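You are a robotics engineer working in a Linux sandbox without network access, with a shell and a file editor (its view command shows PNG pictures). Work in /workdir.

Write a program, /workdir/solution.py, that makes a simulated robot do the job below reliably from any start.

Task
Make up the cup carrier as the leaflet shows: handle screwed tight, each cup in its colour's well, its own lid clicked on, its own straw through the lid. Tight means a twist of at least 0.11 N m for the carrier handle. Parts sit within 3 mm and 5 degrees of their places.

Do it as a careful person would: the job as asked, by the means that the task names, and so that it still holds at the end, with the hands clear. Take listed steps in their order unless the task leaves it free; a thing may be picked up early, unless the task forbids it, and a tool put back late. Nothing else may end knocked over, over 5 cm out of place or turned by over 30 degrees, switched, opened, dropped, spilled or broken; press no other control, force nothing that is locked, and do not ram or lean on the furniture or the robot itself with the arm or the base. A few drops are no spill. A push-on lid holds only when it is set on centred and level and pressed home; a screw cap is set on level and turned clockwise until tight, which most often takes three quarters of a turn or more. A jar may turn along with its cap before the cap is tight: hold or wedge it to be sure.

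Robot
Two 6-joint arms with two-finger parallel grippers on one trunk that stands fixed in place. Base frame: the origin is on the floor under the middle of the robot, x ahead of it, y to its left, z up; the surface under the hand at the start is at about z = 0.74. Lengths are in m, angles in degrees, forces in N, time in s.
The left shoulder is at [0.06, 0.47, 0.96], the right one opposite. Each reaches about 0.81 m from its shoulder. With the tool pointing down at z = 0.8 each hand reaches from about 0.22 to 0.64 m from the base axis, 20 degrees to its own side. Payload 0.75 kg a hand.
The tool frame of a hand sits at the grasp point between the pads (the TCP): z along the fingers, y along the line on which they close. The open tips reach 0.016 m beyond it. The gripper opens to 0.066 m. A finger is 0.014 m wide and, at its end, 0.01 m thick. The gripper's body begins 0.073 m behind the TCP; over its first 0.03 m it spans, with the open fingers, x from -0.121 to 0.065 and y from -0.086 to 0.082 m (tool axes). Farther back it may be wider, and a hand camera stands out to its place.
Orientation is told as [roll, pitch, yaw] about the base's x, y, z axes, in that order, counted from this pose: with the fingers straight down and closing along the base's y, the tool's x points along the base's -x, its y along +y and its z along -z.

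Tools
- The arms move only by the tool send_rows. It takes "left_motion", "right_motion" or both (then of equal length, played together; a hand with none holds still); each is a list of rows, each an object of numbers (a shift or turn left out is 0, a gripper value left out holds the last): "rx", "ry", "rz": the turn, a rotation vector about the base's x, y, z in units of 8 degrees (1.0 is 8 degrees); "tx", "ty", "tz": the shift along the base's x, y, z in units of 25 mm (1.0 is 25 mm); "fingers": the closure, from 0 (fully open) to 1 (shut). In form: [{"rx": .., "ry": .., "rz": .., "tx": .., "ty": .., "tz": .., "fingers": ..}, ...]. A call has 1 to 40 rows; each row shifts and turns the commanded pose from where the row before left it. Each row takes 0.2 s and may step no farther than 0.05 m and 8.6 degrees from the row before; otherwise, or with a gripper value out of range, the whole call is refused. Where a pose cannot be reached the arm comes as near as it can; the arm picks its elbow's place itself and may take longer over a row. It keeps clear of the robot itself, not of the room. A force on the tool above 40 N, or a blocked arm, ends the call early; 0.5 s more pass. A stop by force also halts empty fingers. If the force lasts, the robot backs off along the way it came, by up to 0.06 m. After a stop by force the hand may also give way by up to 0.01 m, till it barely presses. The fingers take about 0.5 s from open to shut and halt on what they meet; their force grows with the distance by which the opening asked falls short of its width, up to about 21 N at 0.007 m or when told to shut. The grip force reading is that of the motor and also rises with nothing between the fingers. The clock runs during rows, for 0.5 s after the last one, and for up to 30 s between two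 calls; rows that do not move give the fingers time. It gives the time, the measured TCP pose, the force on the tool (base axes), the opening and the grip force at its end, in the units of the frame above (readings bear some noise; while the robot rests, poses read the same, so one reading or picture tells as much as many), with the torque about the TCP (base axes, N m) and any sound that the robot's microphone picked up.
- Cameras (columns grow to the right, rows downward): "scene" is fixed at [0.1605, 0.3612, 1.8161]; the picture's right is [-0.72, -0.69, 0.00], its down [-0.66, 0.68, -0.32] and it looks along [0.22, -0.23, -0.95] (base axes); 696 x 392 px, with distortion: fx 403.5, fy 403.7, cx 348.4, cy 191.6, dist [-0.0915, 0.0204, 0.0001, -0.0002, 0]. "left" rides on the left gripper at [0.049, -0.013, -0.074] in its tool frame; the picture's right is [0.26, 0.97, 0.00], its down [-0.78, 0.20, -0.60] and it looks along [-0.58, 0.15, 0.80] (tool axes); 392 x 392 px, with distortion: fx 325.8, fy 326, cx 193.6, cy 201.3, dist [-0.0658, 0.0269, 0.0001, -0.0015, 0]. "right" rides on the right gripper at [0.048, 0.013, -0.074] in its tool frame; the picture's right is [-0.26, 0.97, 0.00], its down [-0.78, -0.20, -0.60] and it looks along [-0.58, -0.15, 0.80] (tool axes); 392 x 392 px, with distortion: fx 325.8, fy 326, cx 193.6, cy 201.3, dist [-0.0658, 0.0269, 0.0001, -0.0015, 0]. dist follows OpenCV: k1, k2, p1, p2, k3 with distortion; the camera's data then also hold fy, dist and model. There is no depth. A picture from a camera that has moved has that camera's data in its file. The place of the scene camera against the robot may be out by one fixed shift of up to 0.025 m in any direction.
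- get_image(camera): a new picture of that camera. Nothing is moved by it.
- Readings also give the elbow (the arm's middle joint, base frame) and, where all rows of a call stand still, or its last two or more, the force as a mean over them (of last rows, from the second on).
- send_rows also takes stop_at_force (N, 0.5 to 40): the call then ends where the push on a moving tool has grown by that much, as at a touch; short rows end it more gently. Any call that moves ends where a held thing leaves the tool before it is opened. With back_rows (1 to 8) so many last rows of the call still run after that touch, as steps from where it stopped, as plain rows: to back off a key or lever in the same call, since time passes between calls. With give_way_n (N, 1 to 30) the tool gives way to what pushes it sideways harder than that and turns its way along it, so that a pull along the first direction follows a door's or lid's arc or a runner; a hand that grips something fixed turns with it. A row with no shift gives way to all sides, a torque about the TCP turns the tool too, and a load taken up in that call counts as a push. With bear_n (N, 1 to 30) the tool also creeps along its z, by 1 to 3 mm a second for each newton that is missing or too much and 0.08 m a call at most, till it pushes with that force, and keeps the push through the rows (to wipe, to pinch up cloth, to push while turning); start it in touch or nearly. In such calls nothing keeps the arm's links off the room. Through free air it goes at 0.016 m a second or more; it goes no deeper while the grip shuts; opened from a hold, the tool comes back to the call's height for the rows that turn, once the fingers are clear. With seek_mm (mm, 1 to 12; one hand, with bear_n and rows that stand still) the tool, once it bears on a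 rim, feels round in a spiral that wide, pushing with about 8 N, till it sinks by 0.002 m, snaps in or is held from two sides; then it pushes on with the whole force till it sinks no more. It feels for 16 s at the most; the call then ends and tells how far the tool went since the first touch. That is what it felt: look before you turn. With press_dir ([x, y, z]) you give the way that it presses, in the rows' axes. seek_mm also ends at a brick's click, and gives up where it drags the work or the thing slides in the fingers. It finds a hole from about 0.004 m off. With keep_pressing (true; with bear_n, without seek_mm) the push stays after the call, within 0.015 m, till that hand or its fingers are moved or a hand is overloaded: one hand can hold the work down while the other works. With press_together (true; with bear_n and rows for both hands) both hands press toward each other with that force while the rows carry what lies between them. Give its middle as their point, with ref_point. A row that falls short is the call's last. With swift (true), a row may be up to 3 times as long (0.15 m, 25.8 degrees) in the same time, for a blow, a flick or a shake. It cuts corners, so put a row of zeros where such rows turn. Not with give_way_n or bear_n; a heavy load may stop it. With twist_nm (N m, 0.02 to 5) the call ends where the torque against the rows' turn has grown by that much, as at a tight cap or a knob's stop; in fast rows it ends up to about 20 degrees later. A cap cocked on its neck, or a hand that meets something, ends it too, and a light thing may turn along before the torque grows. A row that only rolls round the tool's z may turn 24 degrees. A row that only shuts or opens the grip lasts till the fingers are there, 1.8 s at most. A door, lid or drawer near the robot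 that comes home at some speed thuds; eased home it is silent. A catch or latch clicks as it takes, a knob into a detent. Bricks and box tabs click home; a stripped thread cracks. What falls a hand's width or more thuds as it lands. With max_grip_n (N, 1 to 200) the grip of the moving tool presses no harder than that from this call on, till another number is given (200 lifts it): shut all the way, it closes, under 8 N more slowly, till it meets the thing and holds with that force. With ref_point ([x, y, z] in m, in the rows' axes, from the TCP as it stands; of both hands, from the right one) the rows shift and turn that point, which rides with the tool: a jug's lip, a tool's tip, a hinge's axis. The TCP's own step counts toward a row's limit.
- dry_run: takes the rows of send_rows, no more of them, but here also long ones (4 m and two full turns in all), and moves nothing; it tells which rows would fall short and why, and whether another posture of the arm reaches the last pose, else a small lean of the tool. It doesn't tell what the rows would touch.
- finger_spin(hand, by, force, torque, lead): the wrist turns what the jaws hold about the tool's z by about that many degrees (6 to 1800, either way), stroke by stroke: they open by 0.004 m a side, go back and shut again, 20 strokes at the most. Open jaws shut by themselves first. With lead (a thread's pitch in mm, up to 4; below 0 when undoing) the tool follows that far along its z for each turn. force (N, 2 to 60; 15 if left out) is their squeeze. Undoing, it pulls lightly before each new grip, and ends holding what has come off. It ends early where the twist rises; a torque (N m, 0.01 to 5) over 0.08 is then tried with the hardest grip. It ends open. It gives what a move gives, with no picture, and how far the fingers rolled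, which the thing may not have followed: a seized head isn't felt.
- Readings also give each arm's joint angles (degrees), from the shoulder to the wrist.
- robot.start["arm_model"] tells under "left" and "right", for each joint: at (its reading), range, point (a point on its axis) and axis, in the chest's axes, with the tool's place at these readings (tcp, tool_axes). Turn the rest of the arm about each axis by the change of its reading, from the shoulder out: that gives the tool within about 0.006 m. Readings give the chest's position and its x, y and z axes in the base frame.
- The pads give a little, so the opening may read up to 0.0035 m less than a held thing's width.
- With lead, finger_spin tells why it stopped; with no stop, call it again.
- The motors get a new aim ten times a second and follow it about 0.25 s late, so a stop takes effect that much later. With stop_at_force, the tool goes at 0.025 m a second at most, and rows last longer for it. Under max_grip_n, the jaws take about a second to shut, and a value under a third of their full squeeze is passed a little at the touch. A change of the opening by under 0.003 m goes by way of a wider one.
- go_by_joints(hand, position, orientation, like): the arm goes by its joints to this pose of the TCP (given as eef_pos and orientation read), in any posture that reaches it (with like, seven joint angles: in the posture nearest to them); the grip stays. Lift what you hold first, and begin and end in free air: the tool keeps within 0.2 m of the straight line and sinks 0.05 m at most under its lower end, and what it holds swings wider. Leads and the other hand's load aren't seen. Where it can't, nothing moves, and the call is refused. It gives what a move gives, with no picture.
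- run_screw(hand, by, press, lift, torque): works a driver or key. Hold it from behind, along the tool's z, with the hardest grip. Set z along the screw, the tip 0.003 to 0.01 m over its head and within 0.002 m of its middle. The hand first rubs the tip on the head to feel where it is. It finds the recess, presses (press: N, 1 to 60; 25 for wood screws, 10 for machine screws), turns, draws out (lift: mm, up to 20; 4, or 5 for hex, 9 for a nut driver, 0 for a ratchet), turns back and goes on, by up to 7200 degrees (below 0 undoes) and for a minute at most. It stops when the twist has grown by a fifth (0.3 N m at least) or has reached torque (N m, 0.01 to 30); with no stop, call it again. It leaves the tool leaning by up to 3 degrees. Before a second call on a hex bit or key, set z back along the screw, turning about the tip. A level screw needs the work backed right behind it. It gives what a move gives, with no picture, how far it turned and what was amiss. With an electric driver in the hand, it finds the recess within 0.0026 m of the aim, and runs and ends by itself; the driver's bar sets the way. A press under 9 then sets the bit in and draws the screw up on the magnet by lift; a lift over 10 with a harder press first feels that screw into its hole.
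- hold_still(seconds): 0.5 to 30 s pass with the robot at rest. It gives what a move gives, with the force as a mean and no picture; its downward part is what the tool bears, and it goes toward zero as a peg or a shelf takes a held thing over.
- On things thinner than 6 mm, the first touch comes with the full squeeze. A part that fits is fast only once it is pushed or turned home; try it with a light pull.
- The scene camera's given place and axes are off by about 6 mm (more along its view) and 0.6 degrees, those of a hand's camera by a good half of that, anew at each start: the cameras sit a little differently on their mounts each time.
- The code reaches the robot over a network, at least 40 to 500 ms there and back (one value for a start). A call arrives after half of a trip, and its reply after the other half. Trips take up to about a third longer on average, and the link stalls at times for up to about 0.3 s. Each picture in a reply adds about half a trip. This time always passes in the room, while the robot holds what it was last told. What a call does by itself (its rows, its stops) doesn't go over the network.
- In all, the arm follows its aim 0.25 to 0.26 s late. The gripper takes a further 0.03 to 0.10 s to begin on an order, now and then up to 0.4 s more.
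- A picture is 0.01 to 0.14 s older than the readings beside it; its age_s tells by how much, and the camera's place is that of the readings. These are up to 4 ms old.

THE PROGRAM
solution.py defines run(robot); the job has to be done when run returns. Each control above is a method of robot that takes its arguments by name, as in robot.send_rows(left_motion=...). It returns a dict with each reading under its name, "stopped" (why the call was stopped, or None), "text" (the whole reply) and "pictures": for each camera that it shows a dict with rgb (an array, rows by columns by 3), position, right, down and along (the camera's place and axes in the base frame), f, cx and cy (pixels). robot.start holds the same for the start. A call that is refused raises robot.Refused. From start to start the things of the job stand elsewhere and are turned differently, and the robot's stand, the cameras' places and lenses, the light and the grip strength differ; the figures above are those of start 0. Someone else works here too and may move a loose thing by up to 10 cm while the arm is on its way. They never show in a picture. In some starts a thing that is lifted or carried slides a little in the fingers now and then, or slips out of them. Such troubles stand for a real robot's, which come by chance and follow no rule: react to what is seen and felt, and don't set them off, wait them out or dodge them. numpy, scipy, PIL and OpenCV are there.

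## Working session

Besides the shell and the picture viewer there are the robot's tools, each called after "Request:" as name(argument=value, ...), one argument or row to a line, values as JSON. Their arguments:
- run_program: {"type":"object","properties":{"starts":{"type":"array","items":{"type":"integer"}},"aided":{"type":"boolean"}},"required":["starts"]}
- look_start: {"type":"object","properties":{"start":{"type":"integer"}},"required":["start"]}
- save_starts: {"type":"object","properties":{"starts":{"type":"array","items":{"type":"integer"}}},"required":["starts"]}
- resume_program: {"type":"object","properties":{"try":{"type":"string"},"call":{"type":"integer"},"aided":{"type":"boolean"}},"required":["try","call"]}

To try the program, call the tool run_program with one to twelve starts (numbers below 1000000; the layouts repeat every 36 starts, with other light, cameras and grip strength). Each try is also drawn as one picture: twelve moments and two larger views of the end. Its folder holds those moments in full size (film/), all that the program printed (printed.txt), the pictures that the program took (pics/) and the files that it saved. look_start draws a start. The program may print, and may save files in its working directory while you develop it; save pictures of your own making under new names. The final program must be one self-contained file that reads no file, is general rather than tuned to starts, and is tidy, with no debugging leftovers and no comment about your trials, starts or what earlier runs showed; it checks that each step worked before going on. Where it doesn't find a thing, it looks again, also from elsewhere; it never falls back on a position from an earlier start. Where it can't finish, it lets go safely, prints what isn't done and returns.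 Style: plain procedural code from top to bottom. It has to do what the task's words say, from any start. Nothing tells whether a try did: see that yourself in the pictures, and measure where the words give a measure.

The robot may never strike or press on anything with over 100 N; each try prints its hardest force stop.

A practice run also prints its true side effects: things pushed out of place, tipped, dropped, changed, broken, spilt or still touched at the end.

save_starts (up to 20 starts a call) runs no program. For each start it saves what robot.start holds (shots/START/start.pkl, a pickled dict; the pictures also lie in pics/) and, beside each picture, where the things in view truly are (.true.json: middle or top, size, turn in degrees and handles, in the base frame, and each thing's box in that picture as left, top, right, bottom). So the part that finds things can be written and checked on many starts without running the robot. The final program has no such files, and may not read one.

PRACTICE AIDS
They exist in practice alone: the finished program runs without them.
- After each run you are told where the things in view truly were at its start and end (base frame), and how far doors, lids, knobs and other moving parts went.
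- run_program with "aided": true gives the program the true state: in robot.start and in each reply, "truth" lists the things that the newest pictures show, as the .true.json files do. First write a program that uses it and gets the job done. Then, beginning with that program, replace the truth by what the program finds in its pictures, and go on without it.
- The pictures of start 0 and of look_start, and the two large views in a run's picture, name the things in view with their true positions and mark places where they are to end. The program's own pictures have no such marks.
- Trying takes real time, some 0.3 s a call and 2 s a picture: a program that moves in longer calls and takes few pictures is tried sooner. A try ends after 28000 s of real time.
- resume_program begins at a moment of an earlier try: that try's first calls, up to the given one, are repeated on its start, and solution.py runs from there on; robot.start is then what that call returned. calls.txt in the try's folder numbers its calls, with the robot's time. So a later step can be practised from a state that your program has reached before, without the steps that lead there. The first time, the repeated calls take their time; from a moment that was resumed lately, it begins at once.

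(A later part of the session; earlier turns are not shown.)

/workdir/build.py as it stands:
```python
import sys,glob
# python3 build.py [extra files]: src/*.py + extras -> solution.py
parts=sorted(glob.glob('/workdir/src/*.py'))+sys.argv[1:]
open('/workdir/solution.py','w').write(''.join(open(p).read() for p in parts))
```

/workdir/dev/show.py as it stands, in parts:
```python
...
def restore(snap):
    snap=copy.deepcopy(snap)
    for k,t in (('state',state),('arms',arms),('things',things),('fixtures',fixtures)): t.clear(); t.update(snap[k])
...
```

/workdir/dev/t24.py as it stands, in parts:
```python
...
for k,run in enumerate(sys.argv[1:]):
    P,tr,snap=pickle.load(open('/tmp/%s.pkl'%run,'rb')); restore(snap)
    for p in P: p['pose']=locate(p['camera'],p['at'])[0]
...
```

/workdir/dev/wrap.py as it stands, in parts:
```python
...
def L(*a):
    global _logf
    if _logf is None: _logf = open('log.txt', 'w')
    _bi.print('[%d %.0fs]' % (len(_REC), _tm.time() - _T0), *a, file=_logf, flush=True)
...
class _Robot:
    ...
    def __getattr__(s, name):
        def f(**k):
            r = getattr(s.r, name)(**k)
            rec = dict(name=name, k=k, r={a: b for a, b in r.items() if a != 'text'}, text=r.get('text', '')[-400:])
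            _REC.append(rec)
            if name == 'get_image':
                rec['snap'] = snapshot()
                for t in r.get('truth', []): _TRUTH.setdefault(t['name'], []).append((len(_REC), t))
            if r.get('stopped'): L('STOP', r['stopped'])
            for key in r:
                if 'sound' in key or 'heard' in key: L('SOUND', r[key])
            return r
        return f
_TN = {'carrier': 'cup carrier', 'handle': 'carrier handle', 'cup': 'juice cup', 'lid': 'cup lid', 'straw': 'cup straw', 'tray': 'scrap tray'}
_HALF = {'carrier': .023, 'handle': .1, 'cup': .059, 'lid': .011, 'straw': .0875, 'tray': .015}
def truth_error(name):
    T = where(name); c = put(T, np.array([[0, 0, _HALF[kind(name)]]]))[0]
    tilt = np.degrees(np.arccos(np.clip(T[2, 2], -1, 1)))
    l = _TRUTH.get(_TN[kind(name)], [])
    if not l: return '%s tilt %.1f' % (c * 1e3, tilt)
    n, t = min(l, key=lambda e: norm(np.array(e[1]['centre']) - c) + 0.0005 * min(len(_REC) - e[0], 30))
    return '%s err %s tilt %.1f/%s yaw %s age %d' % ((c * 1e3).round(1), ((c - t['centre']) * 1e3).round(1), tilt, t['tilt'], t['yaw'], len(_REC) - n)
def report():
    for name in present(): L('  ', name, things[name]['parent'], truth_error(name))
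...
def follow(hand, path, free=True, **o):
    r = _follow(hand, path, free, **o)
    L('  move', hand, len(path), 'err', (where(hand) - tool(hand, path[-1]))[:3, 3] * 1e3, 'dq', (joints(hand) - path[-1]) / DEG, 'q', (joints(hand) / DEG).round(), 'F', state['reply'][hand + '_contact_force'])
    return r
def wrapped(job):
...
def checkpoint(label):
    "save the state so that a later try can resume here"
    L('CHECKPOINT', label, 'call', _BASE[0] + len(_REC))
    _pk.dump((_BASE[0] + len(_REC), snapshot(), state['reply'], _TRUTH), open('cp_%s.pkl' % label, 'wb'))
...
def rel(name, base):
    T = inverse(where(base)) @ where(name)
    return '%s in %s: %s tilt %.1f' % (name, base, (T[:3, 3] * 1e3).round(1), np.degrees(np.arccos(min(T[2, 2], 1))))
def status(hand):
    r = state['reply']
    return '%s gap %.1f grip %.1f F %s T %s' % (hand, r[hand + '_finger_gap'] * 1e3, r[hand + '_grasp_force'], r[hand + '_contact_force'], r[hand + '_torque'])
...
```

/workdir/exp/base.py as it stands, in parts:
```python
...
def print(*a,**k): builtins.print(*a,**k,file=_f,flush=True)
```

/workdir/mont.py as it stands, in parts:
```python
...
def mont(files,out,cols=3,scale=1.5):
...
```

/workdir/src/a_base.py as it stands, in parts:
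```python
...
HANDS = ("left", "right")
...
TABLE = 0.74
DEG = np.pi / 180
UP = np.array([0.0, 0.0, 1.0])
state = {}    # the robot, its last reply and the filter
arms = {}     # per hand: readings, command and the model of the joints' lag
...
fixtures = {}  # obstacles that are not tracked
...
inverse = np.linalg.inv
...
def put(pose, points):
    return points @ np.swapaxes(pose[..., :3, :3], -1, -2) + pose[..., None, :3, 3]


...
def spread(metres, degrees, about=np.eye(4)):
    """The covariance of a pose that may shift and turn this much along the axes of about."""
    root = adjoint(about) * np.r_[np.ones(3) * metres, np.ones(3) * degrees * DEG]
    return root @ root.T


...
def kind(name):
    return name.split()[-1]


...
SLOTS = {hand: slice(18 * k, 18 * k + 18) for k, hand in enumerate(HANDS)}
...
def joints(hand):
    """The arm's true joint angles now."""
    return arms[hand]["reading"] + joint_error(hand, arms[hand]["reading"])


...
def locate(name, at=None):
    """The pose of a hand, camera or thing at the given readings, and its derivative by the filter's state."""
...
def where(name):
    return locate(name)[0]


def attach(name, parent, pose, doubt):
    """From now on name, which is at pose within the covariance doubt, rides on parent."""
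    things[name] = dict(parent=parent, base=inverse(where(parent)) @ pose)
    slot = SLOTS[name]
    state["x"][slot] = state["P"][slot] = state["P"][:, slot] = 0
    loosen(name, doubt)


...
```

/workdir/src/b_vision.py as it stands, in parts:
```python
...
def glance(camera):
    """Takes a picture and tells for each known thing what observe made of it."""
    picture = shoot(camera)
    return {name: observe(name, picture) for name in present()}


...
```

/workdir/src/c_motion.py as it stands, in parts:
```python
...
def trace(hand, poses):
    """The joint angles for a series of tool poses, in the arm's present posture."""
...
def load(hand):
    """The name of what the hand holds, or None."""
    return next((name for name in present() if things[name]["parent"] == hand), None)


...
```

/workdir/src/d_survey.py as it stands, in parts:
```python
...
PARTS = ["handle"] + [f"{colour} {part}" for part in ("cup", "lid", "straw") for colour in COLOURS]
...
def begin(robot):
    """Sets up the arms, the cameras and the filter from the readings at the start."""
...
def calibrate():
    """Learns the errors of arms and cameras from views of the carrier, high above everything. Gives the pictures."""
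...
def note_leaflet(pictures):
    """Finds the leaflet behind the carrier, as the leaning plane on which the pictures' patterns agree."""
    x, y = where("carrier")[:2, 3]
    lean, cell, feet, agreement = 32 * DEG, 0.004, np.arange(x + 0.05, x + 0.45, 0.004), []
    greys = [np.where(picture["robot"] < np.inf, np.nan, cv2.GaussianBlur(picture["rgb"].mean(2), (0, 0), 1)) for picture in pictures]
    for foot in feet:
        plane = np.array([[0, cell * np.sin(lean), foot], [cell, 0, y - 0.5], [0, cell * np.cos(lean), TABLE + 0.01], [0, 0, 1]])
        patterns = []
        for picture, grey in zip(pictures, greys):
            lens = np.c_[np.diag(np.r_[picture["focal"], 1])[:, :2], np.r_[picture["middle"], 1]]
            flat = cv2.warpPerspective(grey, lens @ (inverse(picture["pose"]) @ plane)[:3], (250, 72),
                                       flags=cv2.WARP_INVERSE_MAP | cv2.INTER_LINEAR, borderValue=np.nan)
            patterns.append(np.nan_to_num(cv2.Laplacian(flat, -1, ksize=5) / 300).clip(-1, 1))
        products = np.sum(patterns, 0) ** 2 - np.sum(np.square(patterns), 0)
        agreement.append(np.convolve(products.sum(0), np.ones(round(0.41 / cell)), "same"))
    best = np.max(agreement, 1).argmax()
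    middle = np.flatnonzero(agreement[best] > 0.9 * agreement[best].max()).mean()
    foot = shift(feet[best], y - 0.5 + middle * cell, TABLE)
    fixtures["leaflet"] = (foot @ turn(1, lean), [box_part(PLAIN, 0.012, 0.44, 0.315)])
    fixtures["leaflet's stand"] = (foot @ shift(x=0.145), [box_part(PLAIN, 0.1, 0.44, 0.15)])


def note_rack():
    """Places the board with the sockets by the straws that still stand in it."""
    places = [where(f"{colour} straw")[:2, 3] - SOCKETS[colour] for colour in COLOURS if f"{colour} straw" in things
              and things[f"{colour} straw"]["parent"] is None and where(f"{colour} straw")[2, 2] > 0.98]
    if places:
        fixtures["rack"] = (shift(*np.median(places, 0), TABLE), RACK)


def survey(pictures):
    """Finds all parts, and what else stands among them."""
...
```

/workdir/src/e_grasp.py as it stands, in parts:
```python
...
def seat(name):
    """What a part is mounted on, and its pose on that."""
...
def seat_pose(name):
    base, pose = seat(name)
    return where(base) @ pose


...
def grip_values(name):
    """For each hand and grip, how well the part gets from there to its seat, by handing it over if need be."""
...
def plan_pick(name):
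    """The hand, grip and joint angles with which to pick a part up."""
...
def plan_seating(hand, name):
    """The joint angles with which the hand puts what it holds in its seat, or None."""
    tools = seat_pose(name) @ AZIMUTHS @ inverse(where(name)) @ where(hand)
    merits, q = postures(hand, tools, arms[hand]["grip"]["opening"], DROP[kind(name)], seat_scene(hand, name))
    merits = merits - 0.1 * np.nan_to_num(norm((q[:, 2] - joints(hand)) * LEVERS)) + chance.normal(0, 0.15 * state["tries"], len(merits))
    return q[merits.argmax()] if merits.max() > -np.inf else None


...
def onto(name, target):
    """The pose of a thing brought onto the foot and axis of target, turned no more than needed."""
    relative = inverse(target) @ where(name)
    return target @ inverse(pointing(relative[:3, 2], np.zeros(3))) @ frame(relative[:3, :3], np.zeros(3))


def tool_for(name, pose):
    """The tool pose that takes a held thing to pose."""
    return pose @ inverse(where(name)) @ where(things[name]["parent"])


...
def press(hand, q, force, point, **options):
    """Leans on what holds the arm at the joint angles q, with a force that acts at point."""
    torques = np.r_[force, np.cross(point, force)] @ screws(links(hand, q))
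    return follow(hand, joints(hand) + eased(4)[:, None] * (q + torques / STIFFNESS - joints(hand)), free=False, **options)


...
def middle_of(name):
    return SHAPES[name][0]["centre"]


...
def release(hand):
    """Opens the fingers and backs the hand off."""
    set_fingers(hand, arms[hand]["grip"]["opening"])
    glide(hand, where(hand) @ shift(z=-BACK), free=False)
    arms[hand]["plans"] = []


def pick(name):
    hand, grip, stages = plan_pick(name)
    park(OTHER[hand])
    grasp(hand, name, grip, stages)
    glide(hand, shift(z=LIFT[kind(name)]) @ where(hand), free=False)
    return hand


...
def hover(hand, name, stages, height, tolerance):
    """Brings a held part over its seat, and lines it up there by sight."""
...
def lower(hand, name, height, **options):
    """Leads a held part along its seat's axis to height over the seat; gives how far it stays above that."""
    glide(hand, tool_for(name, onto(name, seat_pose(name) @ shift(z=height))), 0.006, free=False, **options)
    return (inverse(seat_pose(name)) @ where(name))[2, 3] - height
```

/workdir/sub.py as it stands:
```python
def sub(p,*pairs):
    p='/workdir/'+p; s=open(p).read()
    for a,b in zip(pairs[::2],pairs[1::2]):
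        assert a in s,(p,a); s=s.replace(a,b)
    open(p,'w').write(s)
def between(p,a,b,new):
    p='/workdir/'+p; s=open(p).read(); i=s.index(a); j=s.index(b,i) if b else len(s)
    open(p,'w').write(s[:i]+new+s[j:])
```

Request:
run_program(
  starts=[0,18],
  aided=true,
)

```text
start 0: the program crashed; ended at 119 s after 33 calls; force stops 0; side effects: none; picture: runs/011_start0/film.png
truly, at the start (base frame, m): cup carrier middle [0.381, 0.134, 0.763], turned -100.0 degrees; juice cup middle [0.411, 0.566, 0.799], turned 2.0 degrees; cup straw middle [0.435, -0.13, 0.835], turned -90.0 degrees; juice cup middle [0.402, 0.413, 0.807], turned -179.0 degrees; cup straw middle [0.525, -0.065, 0.835], turned -90.0 degrees; juice cup middle [0.584, 0.463, 0.807], turned -105.0 degrees; cup straw middle [0.435, -0.06, 0.835], turned -90.0 degrees; carrier handle middle [0.597, -0.181, 0.84], turned 1.0 degrees; cup lid middle [0.32, 0.324, 0.759], turned 33.0 degrees; cup lid middle [0.45, -0.285, 0.755], turned 115.0 degrees; cup lid middle [0.334, -0.248, 0.759], turned -80.0 degrees; lid board middle [0.425, -0.135, 0.764], turned -90.0 degrees; cup board middle [0.425, 0.395, 0.744], turned -90.0 degrees; carrier leaflet middle [0.716, 0.167, 0.873], turned -89.0 degrees
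truly, at the end (base frame, m): cup carrier middle [0.381, 0.134, 0.763], turned -100.0 degrees; juice cup middle [0.411, 0.566, 0.799], turned 2.0 degrees; cup straw middle [0.435, -0.13, 0.835], turned -90.0 degrees; juice cup middle [0.402, 0.413, 0.807], turned -179.0 degrees; cup straw middle [0.525, -0.065, 0.835], turned -90.0 degrees; juice cup middle [0.584, 0.463, 0.807], turned -105.0 degrees; cup straw middle [0.435, -0.06, 0.835], turned -90.0 degrees; carrier handle middle [0.597, -0.181, 0.84], turned 1.0 degrees; cup lid middle [0.32, 0.324, 0.759], turned 33.0 degrees; cup lid middle [0.45, -0.285, 0.755], turned 115.0 degrees; cup lid middle [0.334, -0.248, 0.759], turned -80.0 degrees; cup board middle [0.425, 0.395, 0.744], turned -90.0 degrees
1, in sight_fingers
    observe("open fingers", picture, result["pose"])
    ~~~~~~~^^^^^^^^^^^^^^^^^^^^^^^^^^^^^^^^^^^^^^^^^
  File "solution.py", line 1510, in observe
    if r is not None: L('    obs', picture['camera'][:5], name, r, '%.2f/%d' % _LASTFIT[0], truth_error(name))
                                                                                            ~~~~~~~~~~~^^^^^^
  File "solution.py", line 1499, in truth_error
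    T = where(name); c = put(T, np.array([[0, 0, _HALF[kind(name)]]]))[0]
                                                 ~~~~~^^^^^^^^^^^^
KeyError: 'fingers'

Traceback (most recent call last):
  File "solution.py", line 1528, in run
    report(); _REC.append(dict(name='end', snap=snapshot(), start=robot.start))
    ~~~~~~^^
  File "solution.py", line 1506, in report
    for name in present(): L('  ', name, things[name]['parent'], truth_error(name))
                                                                 ~~~~~~~~~~~^^^^^^
  File "solution.py", line 1499, in truth_error
    T = where(name); c = put(T, np.array([[0, 0, _HALF[kind(name)]]]))[0]
                                                 ~~~~~^^^^^^^^^^^^
KeyError: 'fingers'

start 18: the program crashed; ended at 109 s after 35 calls; force stops 0; side effects: none; picture: runs/011_start18/film.png
truly, at the start (base frame, m): cup carrier middle [0.442, 0.193, 0.763], turned -99.0 degrees; juice cup middle [0.399, 0.635, 0.778], turned -26.0 degrees; cup straw middle [0.426, -0.074, 0.835], turned -92.0 degrees; juice cup middle [0.657, 0.453, 0.763], turned -78.0 degrees; cup straw middle [0.518, -0.012, 0.835], turned -92.0 degrees; juice cup middle [0.502, 0.553, 0.807], turned 97.0 degrees; cup straw middle [0.428, -0.004, 0.835], turned -92.0 degrees; carrier handle middle [0.411, -0.163, 0.848], turned 157.0 degrees; cup lid middle [0.295, 0.372, 0.759], turned -61.0 degrees; cup lid middle [0.579, -0.099, 0.758], turned -27.0 degrees; cup lid middle [0.281, -0.088, 0.759], turned 12.0 degrees; cup board middle [0.417, 0.443, 0.744], turned -91.0 degrees; carrier leaflet middle [0.695, 0.169, 0.873], turned -91.0 degrees; lid board middle [0.416, -0.078, 0.764], turned -92.0 degrees
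truly, at the end (base frame, m): cup carrier middle [0.442, 0.193, 0.763], turned -99.0 degrees; juice cup middle [0.399, 0.635, 0.778], turned -26.0 degrees; cup straw middle [0.426, -0.074, 0.835], turned -92.0 degrees; juice cup middle [0.657, 0.453, 0.763], turned -78.0 degrees; cup straw middle [0.518, -0.012, 0.835], turned -92.0 degrees; juice cup middle [0.502, 0.553, 0.807], turned 97.0 degrees; cup straw middle [0.428, -0.004, 0.835], turned -92.0 degrees; carrier handle middle [0.411, -0.163, 0.848], turned 157.0 degrees; cup lid middle [0.295, 0.372, 0.759], turned -61.0 degrees; cup lid middle [0.579, -0.099, 0.758], turned -27.0 degrees; cup lid middle [0.281, -0.088, 0.759], turned 12.0 degrees; cup board middle [0.417, 0.443, 0.744], turned -91.0 degrees
1, in sight_fingers
    observe("open fingers", picture, result["pose"])
    ~~~~~~~^^^^^^^^^^^^^^^^^^^^^^^^^^^^^^^^^^^^^^^^^
  File "solution.py", line 1510, in observe
    if r is not None: L('    obs', picture['camera'][:5], name, r, '%.2f/%d' % _LASTFIT[0], truth_error(name))
                                                                                            ~~~~~~~~~~~^^^^^^
  File "solution.py", line 1499, in truth_error
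    T = where(name); c = put(T, np.array([[0, 0, _HALF[kind(name)]]]))[0]
                                                 ~~~~~^^^^^^^^^^^^
KeyError: 'fingers'

Traceback (most recent call last):
  File "solution.py", line 1528, in run
    report(); _REC.append(dict(name='end', snap=snapshot(), start=robot.start))
    ~~~~~~^^
  File "solution.py", line 1506, in report
    for name in present(): L('  ', name, things[name]['parent'], truth_error(name))
                                                                 ~~~~~~~~~~~^^^^^^
  File "solution.py", line 1499, in truth_error
    T = where(name); c = put(T, np.array([[0, 0, _HALF[kind(name)]]]))[0]
                                                 ~~~~~^^^^^^^^^^^^
KeyError: 'fingers'
```

```bash
cd /workdir && python3 - <<'EOF'
from sub import *
sub('dev/wrap.py','''def truth_error(name):
''','''def truth_error(name):
    if kind(name) not in _HALF: return ''
''','''            for key in r:
                if 'sound' in key or 'heard' in key: L('SOUND', r[key])
''','''            for key in r:
                if key not in s.start and key not in ('stopped', 'text', 'truth') and 'mean' not in key: L('KEY', key, r[key])
            for line in r.get('text', '').splitlines():
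                if any(w in line.lower() for w in ('click', 'thud', 'crack', 'sound', 'heard')): L('SOUND', line)
''')
EOF
cat > exp/x2.py <<'EOF'
def look(hand, *names):
    glance(hand + " camera")
    for n in names: L('  ==', rel(n, seat(n)[0]), '|', truth_error(n))
def let_go(hand, name):
    base = seat(name)[0]
    attach(name, base, where(name), spread(0.002, 1.5, middle_of(name)))
    release(hand); look(hand, name)
def do(name):
    L('=====', name)
    hand = pick(name); look(hand, name)
    stages = plan_seating(hand, name)
    L('grip', arms[hand]['grip']['handicap'], (inverse(where(name)) @ where(hand))[:3, 2:].T)
    k = kind(name)
    hover(hand, name, stages, {'cup': 0.04, 'lid': 0.018, 'straw': 0.14}[k], 0.0007); look(hand, name)
    if k == 'cup':
        L('short', lower(hand, name, 0.024), status(hand)); L('short', lower(hand, name, -0.002), status(hand))
    if k == 'lid':
        for h in (0.008, 0.004, 0):
            L('short', lower(hand, name, h), status(hand))
        look(hand, name)
        q = trace(hand, tool_for(name, onto(name, seat_pose(name)))[None])[0]
        for f in (4, 8, 12, 17, 23):
            press(hand, q, -f * UP, where(name)[:3, 3]); L('press', f, rel(name, seat(name)[0]), status(hand))
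        look(hand, name)
        follow(hand, [joints(hand)], free=False)
    if k == 'straw':
        for h in (0.126, 0.118, 0.1, 0.05, 0.01, 0):
            L('short', lower(hand, name, h), status(hand))
        look(hand, name)
    let_go(hand, name)
    checkpoint(name.replace(' ', '_'))
def job(robot):
    begin(robot)
    state["tries"] = 0
    survey(calibrate())
    for h in HANDS: L(h, 'offs', state['x'][SLOTS[h]].reshape(3,6)/DEG, 'mount', state['x'][SLOTS[h+' camera']]*1e3, 'lag', arms[h]['lag'].T/DEG)
    report(); L({k: v[0][:3, 3] for k, v in fixtures.items()})
    checkpoint('survey')
    for name in ('red cup', 'green cup', 'red lid', 'green lid', 'red straw'): do(name)
run = wrapped(job)
EOF
python3 build.py && cd dev && cat > t25.py <<'EOF'
from t17 import *
for k,run in enumerate(sys.argv[1:]):
    P,tr,snap=pickle.load(open('/tmp/%s.pkl'%run,'rb')); restore(snap)
    for p in P: p['pose']=locate(p['camera'],p['at'])[0]
    for h in HANDS: arms[h]['plans']=[]
    state['tries']=0; note_leaflet(P); note_rack(); state['unknown']={}; print({k: v[0][:3, 3].round(3) for k, v in fixtures.items()})
    for n in PARTS:
        if n not in things: continue
        t=time.time()
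        try:
            hand,grip,q=plan_pick(n); T=grip['tool']
            print(n,hand,'h %.3f tilt %.0f'%(put(T,np.array([[.003,0,.008]]))[0,2],np.degrees(np.arctan2(T[0,2],-T[2,2]))),(q[0]/DEG).round(),'%.1fs'%(time.time()-t),{h:v.max().round(1) for h,v in grip_values(n).items()})
        except Setback as e: print(n,e)
        if n in things and seat(n)[0] in things: attach(n,seat(n)[0],seat_pose(n),spread(.001,1))
EOF
python3 t25.py 010_start0 010_start18
```

```text
{'trunk': array([-0.1,  0. ,  0. ]), 'leaflet': array([0.625, 0.192, 0.74 ]), "leaflet's stand": array([0.77 , 0.192, 0.74 ]), 'rack': array([ 0.432, -0.134,  0.74 ])}
handle right h 0.179 tilt -45 [  36.   33.   79.  -43.   37. -117.] 0.5s {'left': np.float64(1.5), 'right': np.float64(1.1)}
red cup left h 0.102 tilt -30 [ 4. 27. 99. 22. 76. 35.] 0.3s {'left': np.float64(1.2), 'right': np.float64(-2.8)}
green cup left h 0.101 tilt -15 [ -9.  20. 105.   0.  69.  -1.] 0.4s {'left': np.float64(1.3), 'right': np.float64(1.1)}
blue cup left h 0.101 tilt -15 [ -4.  33.  83.  12.  53. 137.] 0.3s {'left': np.float64(1.3), 'right': np.float64(-2.7)}
red lid left h 0.022 tilt -20 [-24.  27. 116.  -7.  57. -10.] 0.3s {'left': np.float64(1.2), 'right': np.float64(-2.8)}
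green lid right h 0.022 tilt -30 [ 35.  38.  94. -26.  58. -51.] 0.4s {'left': np.float64(1.2), 'right': np.float64(1.0)}
blue lid right h 0.022 tilt 50 [  14.   38.  110.   49.   69. -149.] 0.3s {'left': np.float64(1.2), 'right': np.float64(0.1)}
green straw right h 0.159 tilt -45 [ 33.  34.  80.  44.  34. 116.] 0.5s {'left': np.float64(1.5), 'right': np.float64(1.3)}
blue straw left h 0.159 tilt -45 [-61.  39.  71.  38.  34. 126.] 0.6s {'left': np.float64(1.4), 'right': np.float64(0.8)}
{'trunk': array([-0.1,  0. ,  0. ]), 'leaflet': array([0.601, 0.216, 0.74 ]), "leaflet's stand": array([0.746, 0.216, 0.74 ]), 'rack': array([ 0.421, -0.078,  0.74 ])}
handle left h 0.180 tilt -60 [-68.  52.  54.  64.  29. 104.] 0.5s {'left': np.float64(1.5), 'right': np.float64(-0.2)}
red cup left h 0.102 tilt -45 [ 42.  36.  94. -21.  70. 138.] 0.3s {'left': np.float64(1.2), 'right': np.float64(-2.8)}
green cup no hand can take the green cup to its place
blue cup left h 0.101 tilt 0 [ 12.  27.  93.   0.  61. -61.] 0.3s {'left': np.float64(1.2), 'right': np.float64(-2.8)}
red lid left h 0.022 tilt -20 [-22.  18. 131.   0.  45.   3.] 0.3s {'left': np.float64(1.2), 'right': np.float64(-2.8)}
green lid right h 0.022 tilt 50 [ 38.  51.  72. -24.  23.  42.] 0.3s {'left': np.float64(1.2), 'right': np.float64(0.2)}
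blue lid left h 0.022 tilt -30 [ -64.   46.   80.  -26.   28. -136.] 0.3s {'left': np.float64(1.2), 'right': np.float64(-2.8)}
red straw left h 0.159 tilt -45 [-64.  42.  65.  41.  42. 118.] 0.4s {'left': np.float64(1.5), 'right': np.float64(-2.5)}
green straw left h 0.159 tilt -45 [-52.  42.  66.  34.  35. 131.] 0.5s {'left': np.float64(1.5), 'right': np.float64(0.8)}
blue straw left h 0.159 tilt -45 [-65.  41.  68.  48.  61.  92.] 0.4s {'left': np.float64(1.3), 'right': np.float64(-2.7)}
```

```bash
cd /workdir/dev && cat > t26.py <<'EOF'
from t17 import *
ims=[]
for k,run in enumerate(sys.argv[1:]):
    P,tr,snap=pickle.load(open('/tmp/%s.pkl'%run,'rb')); restore(snap)
    for p in P: p['pose']=locate(p['camera'],p['at'])[0]
    t=[t for t in tr if t['name']=='carrier leaflet'][0]
    note_leaflet(P); foot=fixtures['leaflet'][0][0,3]; y=t['centre'][1]; cell=.004; lean=32*DEG
    plane = np.array([[0, cell * np.sin(lean), foot], [cell, 0, y - 0.5], [0, cell * np.cos(lean), TABLE + 0.01], [0, 0, 1]]); pat=[]; fl=[]
    for picture in P:
        grey=np.where(picture["robot"] < np.inf, np.nan, cv2.GaussianBlur(picture["rgb"].mean(2), (0, 0), 1))
        lens = np.c_[np.diag(np.r_[picture["focal"], 1])[:, :2], np.r_[picture["middle"], 1]]
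        flat = cv2.warpPerspective(grey, lens @ (inverse(picture["pose"]) @ plane)[:3], (250, 72),flags=cv2.WARP_INVERSE_MAP | cv2.INTER_LINEAR, borderValue=np.nan)
        fl.append(flat); pat.append(np.nan_to_num(cv2.Laplacian(flat, -1, ksize=5) / 300).clip(-1, 1))
    pr=np.sum(pat,0)**2-np.sum(np.square(pat),0); n=(np.array(pat)!=0).sum(0)
    a=np.nan_to_num(np.nanmedian(fl,0)); b=(pr/pr.max()*500).clip(0,255); c=(pr/(n*(n-1)+5)*400).clip(0,255)
    im=np.vstack([a,b,c]).astype(np.uint8); im=cv2.cvtColor(im,cv2.COLOR_GRAY2BGR); im[:,[125-53,125+53]]=(0,255,0); ims.append(im[::-1,::-1].copy())
mont(ims,'/workdir/v/a.png',2,2.5)
EOF
python3 t26.py 010_start0 010_start18 2>&1 | grep -v -i warn | tail -3
```

```text
  a=np.nan_to_num(np.nanmedian(fl,0)); b=(pr/pr.max()*500).clip(0,255); c=(pr/(n*(n-1)+5)*400).clip(0,255)
```

View /workdir/v/a.png

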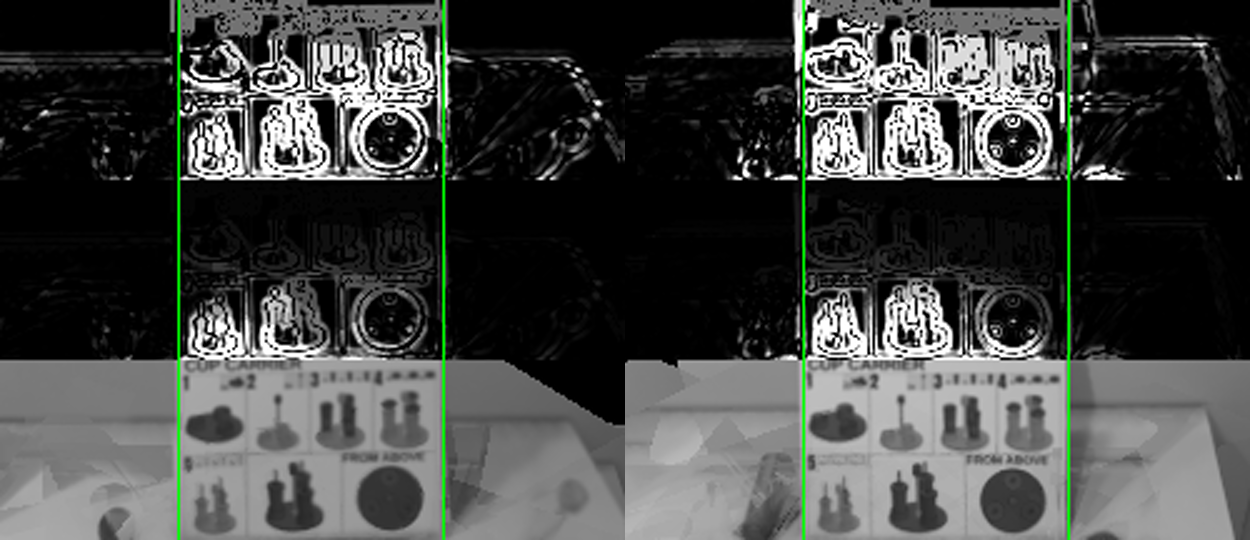

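```bash
cd /workdir && python3 - <<'EOF'
from sub import *
sub('src/d_survey.py','''        products = np.sum(patterns, 0) ** 2 - np.sum(np.square(patterns), 0)
        agreement.append(np.convolve(products.sum(0), np.ones(round(0.41 / cell)), "same"))''','''        products = (np.sum(patterns, 0) ** 2 - np.sum(np.square(patterns), 0)) / (np.count_nonzero(patterns, 0) ** 2 + 5)
        agreement.append(np.convolve(products.sum(0), np.ones(round(0.42 / cell)), "same"))''','> 0.9 * agreement','> 0.98 * agreement','0.012, 0.44, 0.315','0.012, 0.43, 0.315','0.1, 0.44, 0.15','0.1, 0.43, 0.15')
EOF
python3 build.py && cd dev && python3 t25.py 010_start0 010_start18 | grep -E "trunk|green cup"; cd .. && python3 build.py dev/wrap.py exp/x2.py
```

```text
{'trunk': array([-0.1,  0. ,  0. ]), 'leaflet': array([0.625, 0.16 , 0.74 ]), "leaflet's stand": array([0.77, 0.16, 0.74]), 'rack': array([ 0.432, -0.134,  0.74 ])}
green cup left h 0.101 tilt -15 [ -9.  20. 105.   0.  69.  -1.] 0.4s {'left': np.float64(1.3), 'right': np.float64(1.1)}
{'trunk': array([-0.1,  0. ,  0. ]), 'leaflet': array([0.597, 0.182, 0.74 ]), "leaflet's stand": array([0.742, 0.182, 0.74 ]), 'rack': array([ 0.421, -0.078,  0.74 ])}
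green cup no hand can take the green cup to its place
```

Request:
run_program(
  starts=[0,18],
  aided=true,
)

```text
start 0: the program ran to its end; ended at 771 s after 285 calls; force stops 0; side effects: none; picture: runs/012_start0/film.png
truly, at the start (base frame, m): cup carrier middle [0.381, 0.134, 0.763], turned -100.0 degrees; juice cup middle [0.411, 0.566, 0.799], turned 2.0 degrees; cup straw middle [0.435, -0.13, 0.835], turned -90.0 degrees; juice cup middle [0.402, 0.413, 0.807], turned -179.0 degrees; cup straw middle [0.525, -0.065, 0.835], turned -90.0 degrees; juice cup middle [0.584, 0.463, 0.807], turned -105.0 degrees; cup straw middle [0.435, -0.06, 0.835], turned -90.0 degrees; carrier handle middle [0.597, -0.181, 0.84], turned 1.0 degrees; cup lid middle [0.32, 0.324, 0.759], turned 33.0 degrees; cup lid middle [0.45, -0.285, 0.755], turned 115.0 degrees; cup lid middle [0.334, -0.248, 0.759], turned -80.0 degrees; lid board middle [0.425, -0.135, 0.764], turned -90.0 degrees; cup board middle [0.425, 0.395, 0.744], turned -90.0 degrees; carrier leaflet middle [0.716, 0.167, 0.873], turned -89.0 degrees
truly, at the end (base frame, m): cup carrier middle [0.381, 0.134, 0.763], turned -100.0 degrees; juice cup middle [0.36, 0.193, 0.813], turned -49.0 degrees; cup straw middle [0.36, 0.193, 0.845], turned -22.0 degrees; juice cup middle [0.34, 0.086, 0.813], turned -78.0 degrees; juice cup middle [0.584, 0.463, 0.807], turned -105.0 degrees; cup straw middle [0.435, -0.06, 0.835], turned -90.0 degrees; cup lid middle [0.36, 0.193, 0.876], turned -17.0 degrees; cup lid middle [0.34, 0.086, 0.876], turned -147.0 degrees; cup lid middle [0.334, -0.248, 0.759], turned -80.0 degrees; carrier leaflet middle [0.716, 0.167, 0.873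], turned -89.0 degrees; cup board middle [0.425, 0.395, 0.744], turned -90.0 degrees; lid board middle [0.425, -0.135, 0.764], turned -90.0 degrees

start 18: the program ran to its end; ended at 224 s after 72 calls; force stops 0; side effects: none; picture: runs/012_start18/film.png
truly, at the start (base frame, m): cup carrier middle [0.442, 0.193, 0.763], turned -99.0 degrees; juice cup middle [0.399, 0.635, 0.778], turned -26.0 degrees; cup straw middle [0.426, -0.074, 0.835], turned -92.0 degrees; juice cup middle [0.657, 0.453, 0.763], turned -78.0 degrees; cup straw middle [0.518, -0.012, 0.835], turned -92.0 degrees; juice cup middle [0.502, 0.553, 0.807], turned 97.0 degrees; cup straw middle [0.428, -0.004, 0.835], turned -92.0 degrees; carrier handle middle [0.411, -0.163, 0.848], turned 157.0 degrees; cup lid middle [0.295, 0.372, 0.759], turned -61.0 degrees; cup lid middle [0.579, -0.099, 0.758], turned -27.0 degrees; cup lid middle [0.281, -0.088, 0.759], turned 12.0 degrees; cup board middle [0.417, 0.443, 0.744], turned -91.0 degrees; carrier leaflet middle [0.695, 0.169, 0.873], turned -91.0 degrees; lid board middle [0.416, -0.078, 0.764], turned -92.0 degrees
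truly, at the end (base frame, m): cup carrier middle [0.442, 0.193, 0.763], turned -99.0 degrees; juice cup middle [0.382, 0.647, 0.799], turned -70.0 degrees; cup straw middle [0.426, -0.074, 0.835], turned -92.0 degrees; juice cup middle [0.657, 0.453, 0.763], turned -78.0 degrees; cup straw middle [0.518, -0.012, 0.835], turned -92.0 degrees; juice cup middle [0.502, 0.553, 0.807], turned 97.0 degrees; cup straw middle [0.428, -0.004, 0.835], turned -92.0 degrees; carrier handle middle [0.411, -0.163, 0.848], turned 157.0 degrees; cup lid middle [0.295, 0.372, 0.759], turned -61.0 degrees; cup lid middle [0.579, -0.099, 0.758], turned -27.0 degrees; cup lid middle [0.281, -0.088, 0.759], turned 12.0 degrees; scrap tray middle [0.486, 0.766, 0.755], turned -93.0 degrees; cup board middle [0.417, 0.443, 0.744], turned -91.0 degrees; fresh cartridge middle [0.49, 0.968, 0.825], turned -90.0 degrees; filter hood middle [0.49, 1.005, 0.839], turned -90.0 degrees; water filter middle [0.485, 0.984, 0.828], turned -90.0 degrees
~~~~^^^^^^^^^^^^^^^^^^^^^^^^^^^^^^^^^^^^^^^^^^^^^^^^^^^^^^^^^^^^^^^^^^^^^^^^^^^
  File "solution.py", line 1450, in hover
    travel(hand, stages[2])
    ~~~~~~^^^^^^^^^^^^^^^^^
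  File "solution.py", line 973, in travel
    follow(hand, path)
    ~~~~~~^^^^^^^^^^^^
  File "solution.py", line 1521, in follow
    r = _follow(hand, path, free, **o)
  File "solution.py", line 799, in follow
    raise Setback(f"the {hand} arm was stopped: {stopped}")
<run_path>.Setback: the left arm was stopped: stopped in row 13 (left hand): the held thing left the tool; the commanded pose is now the measured one
```

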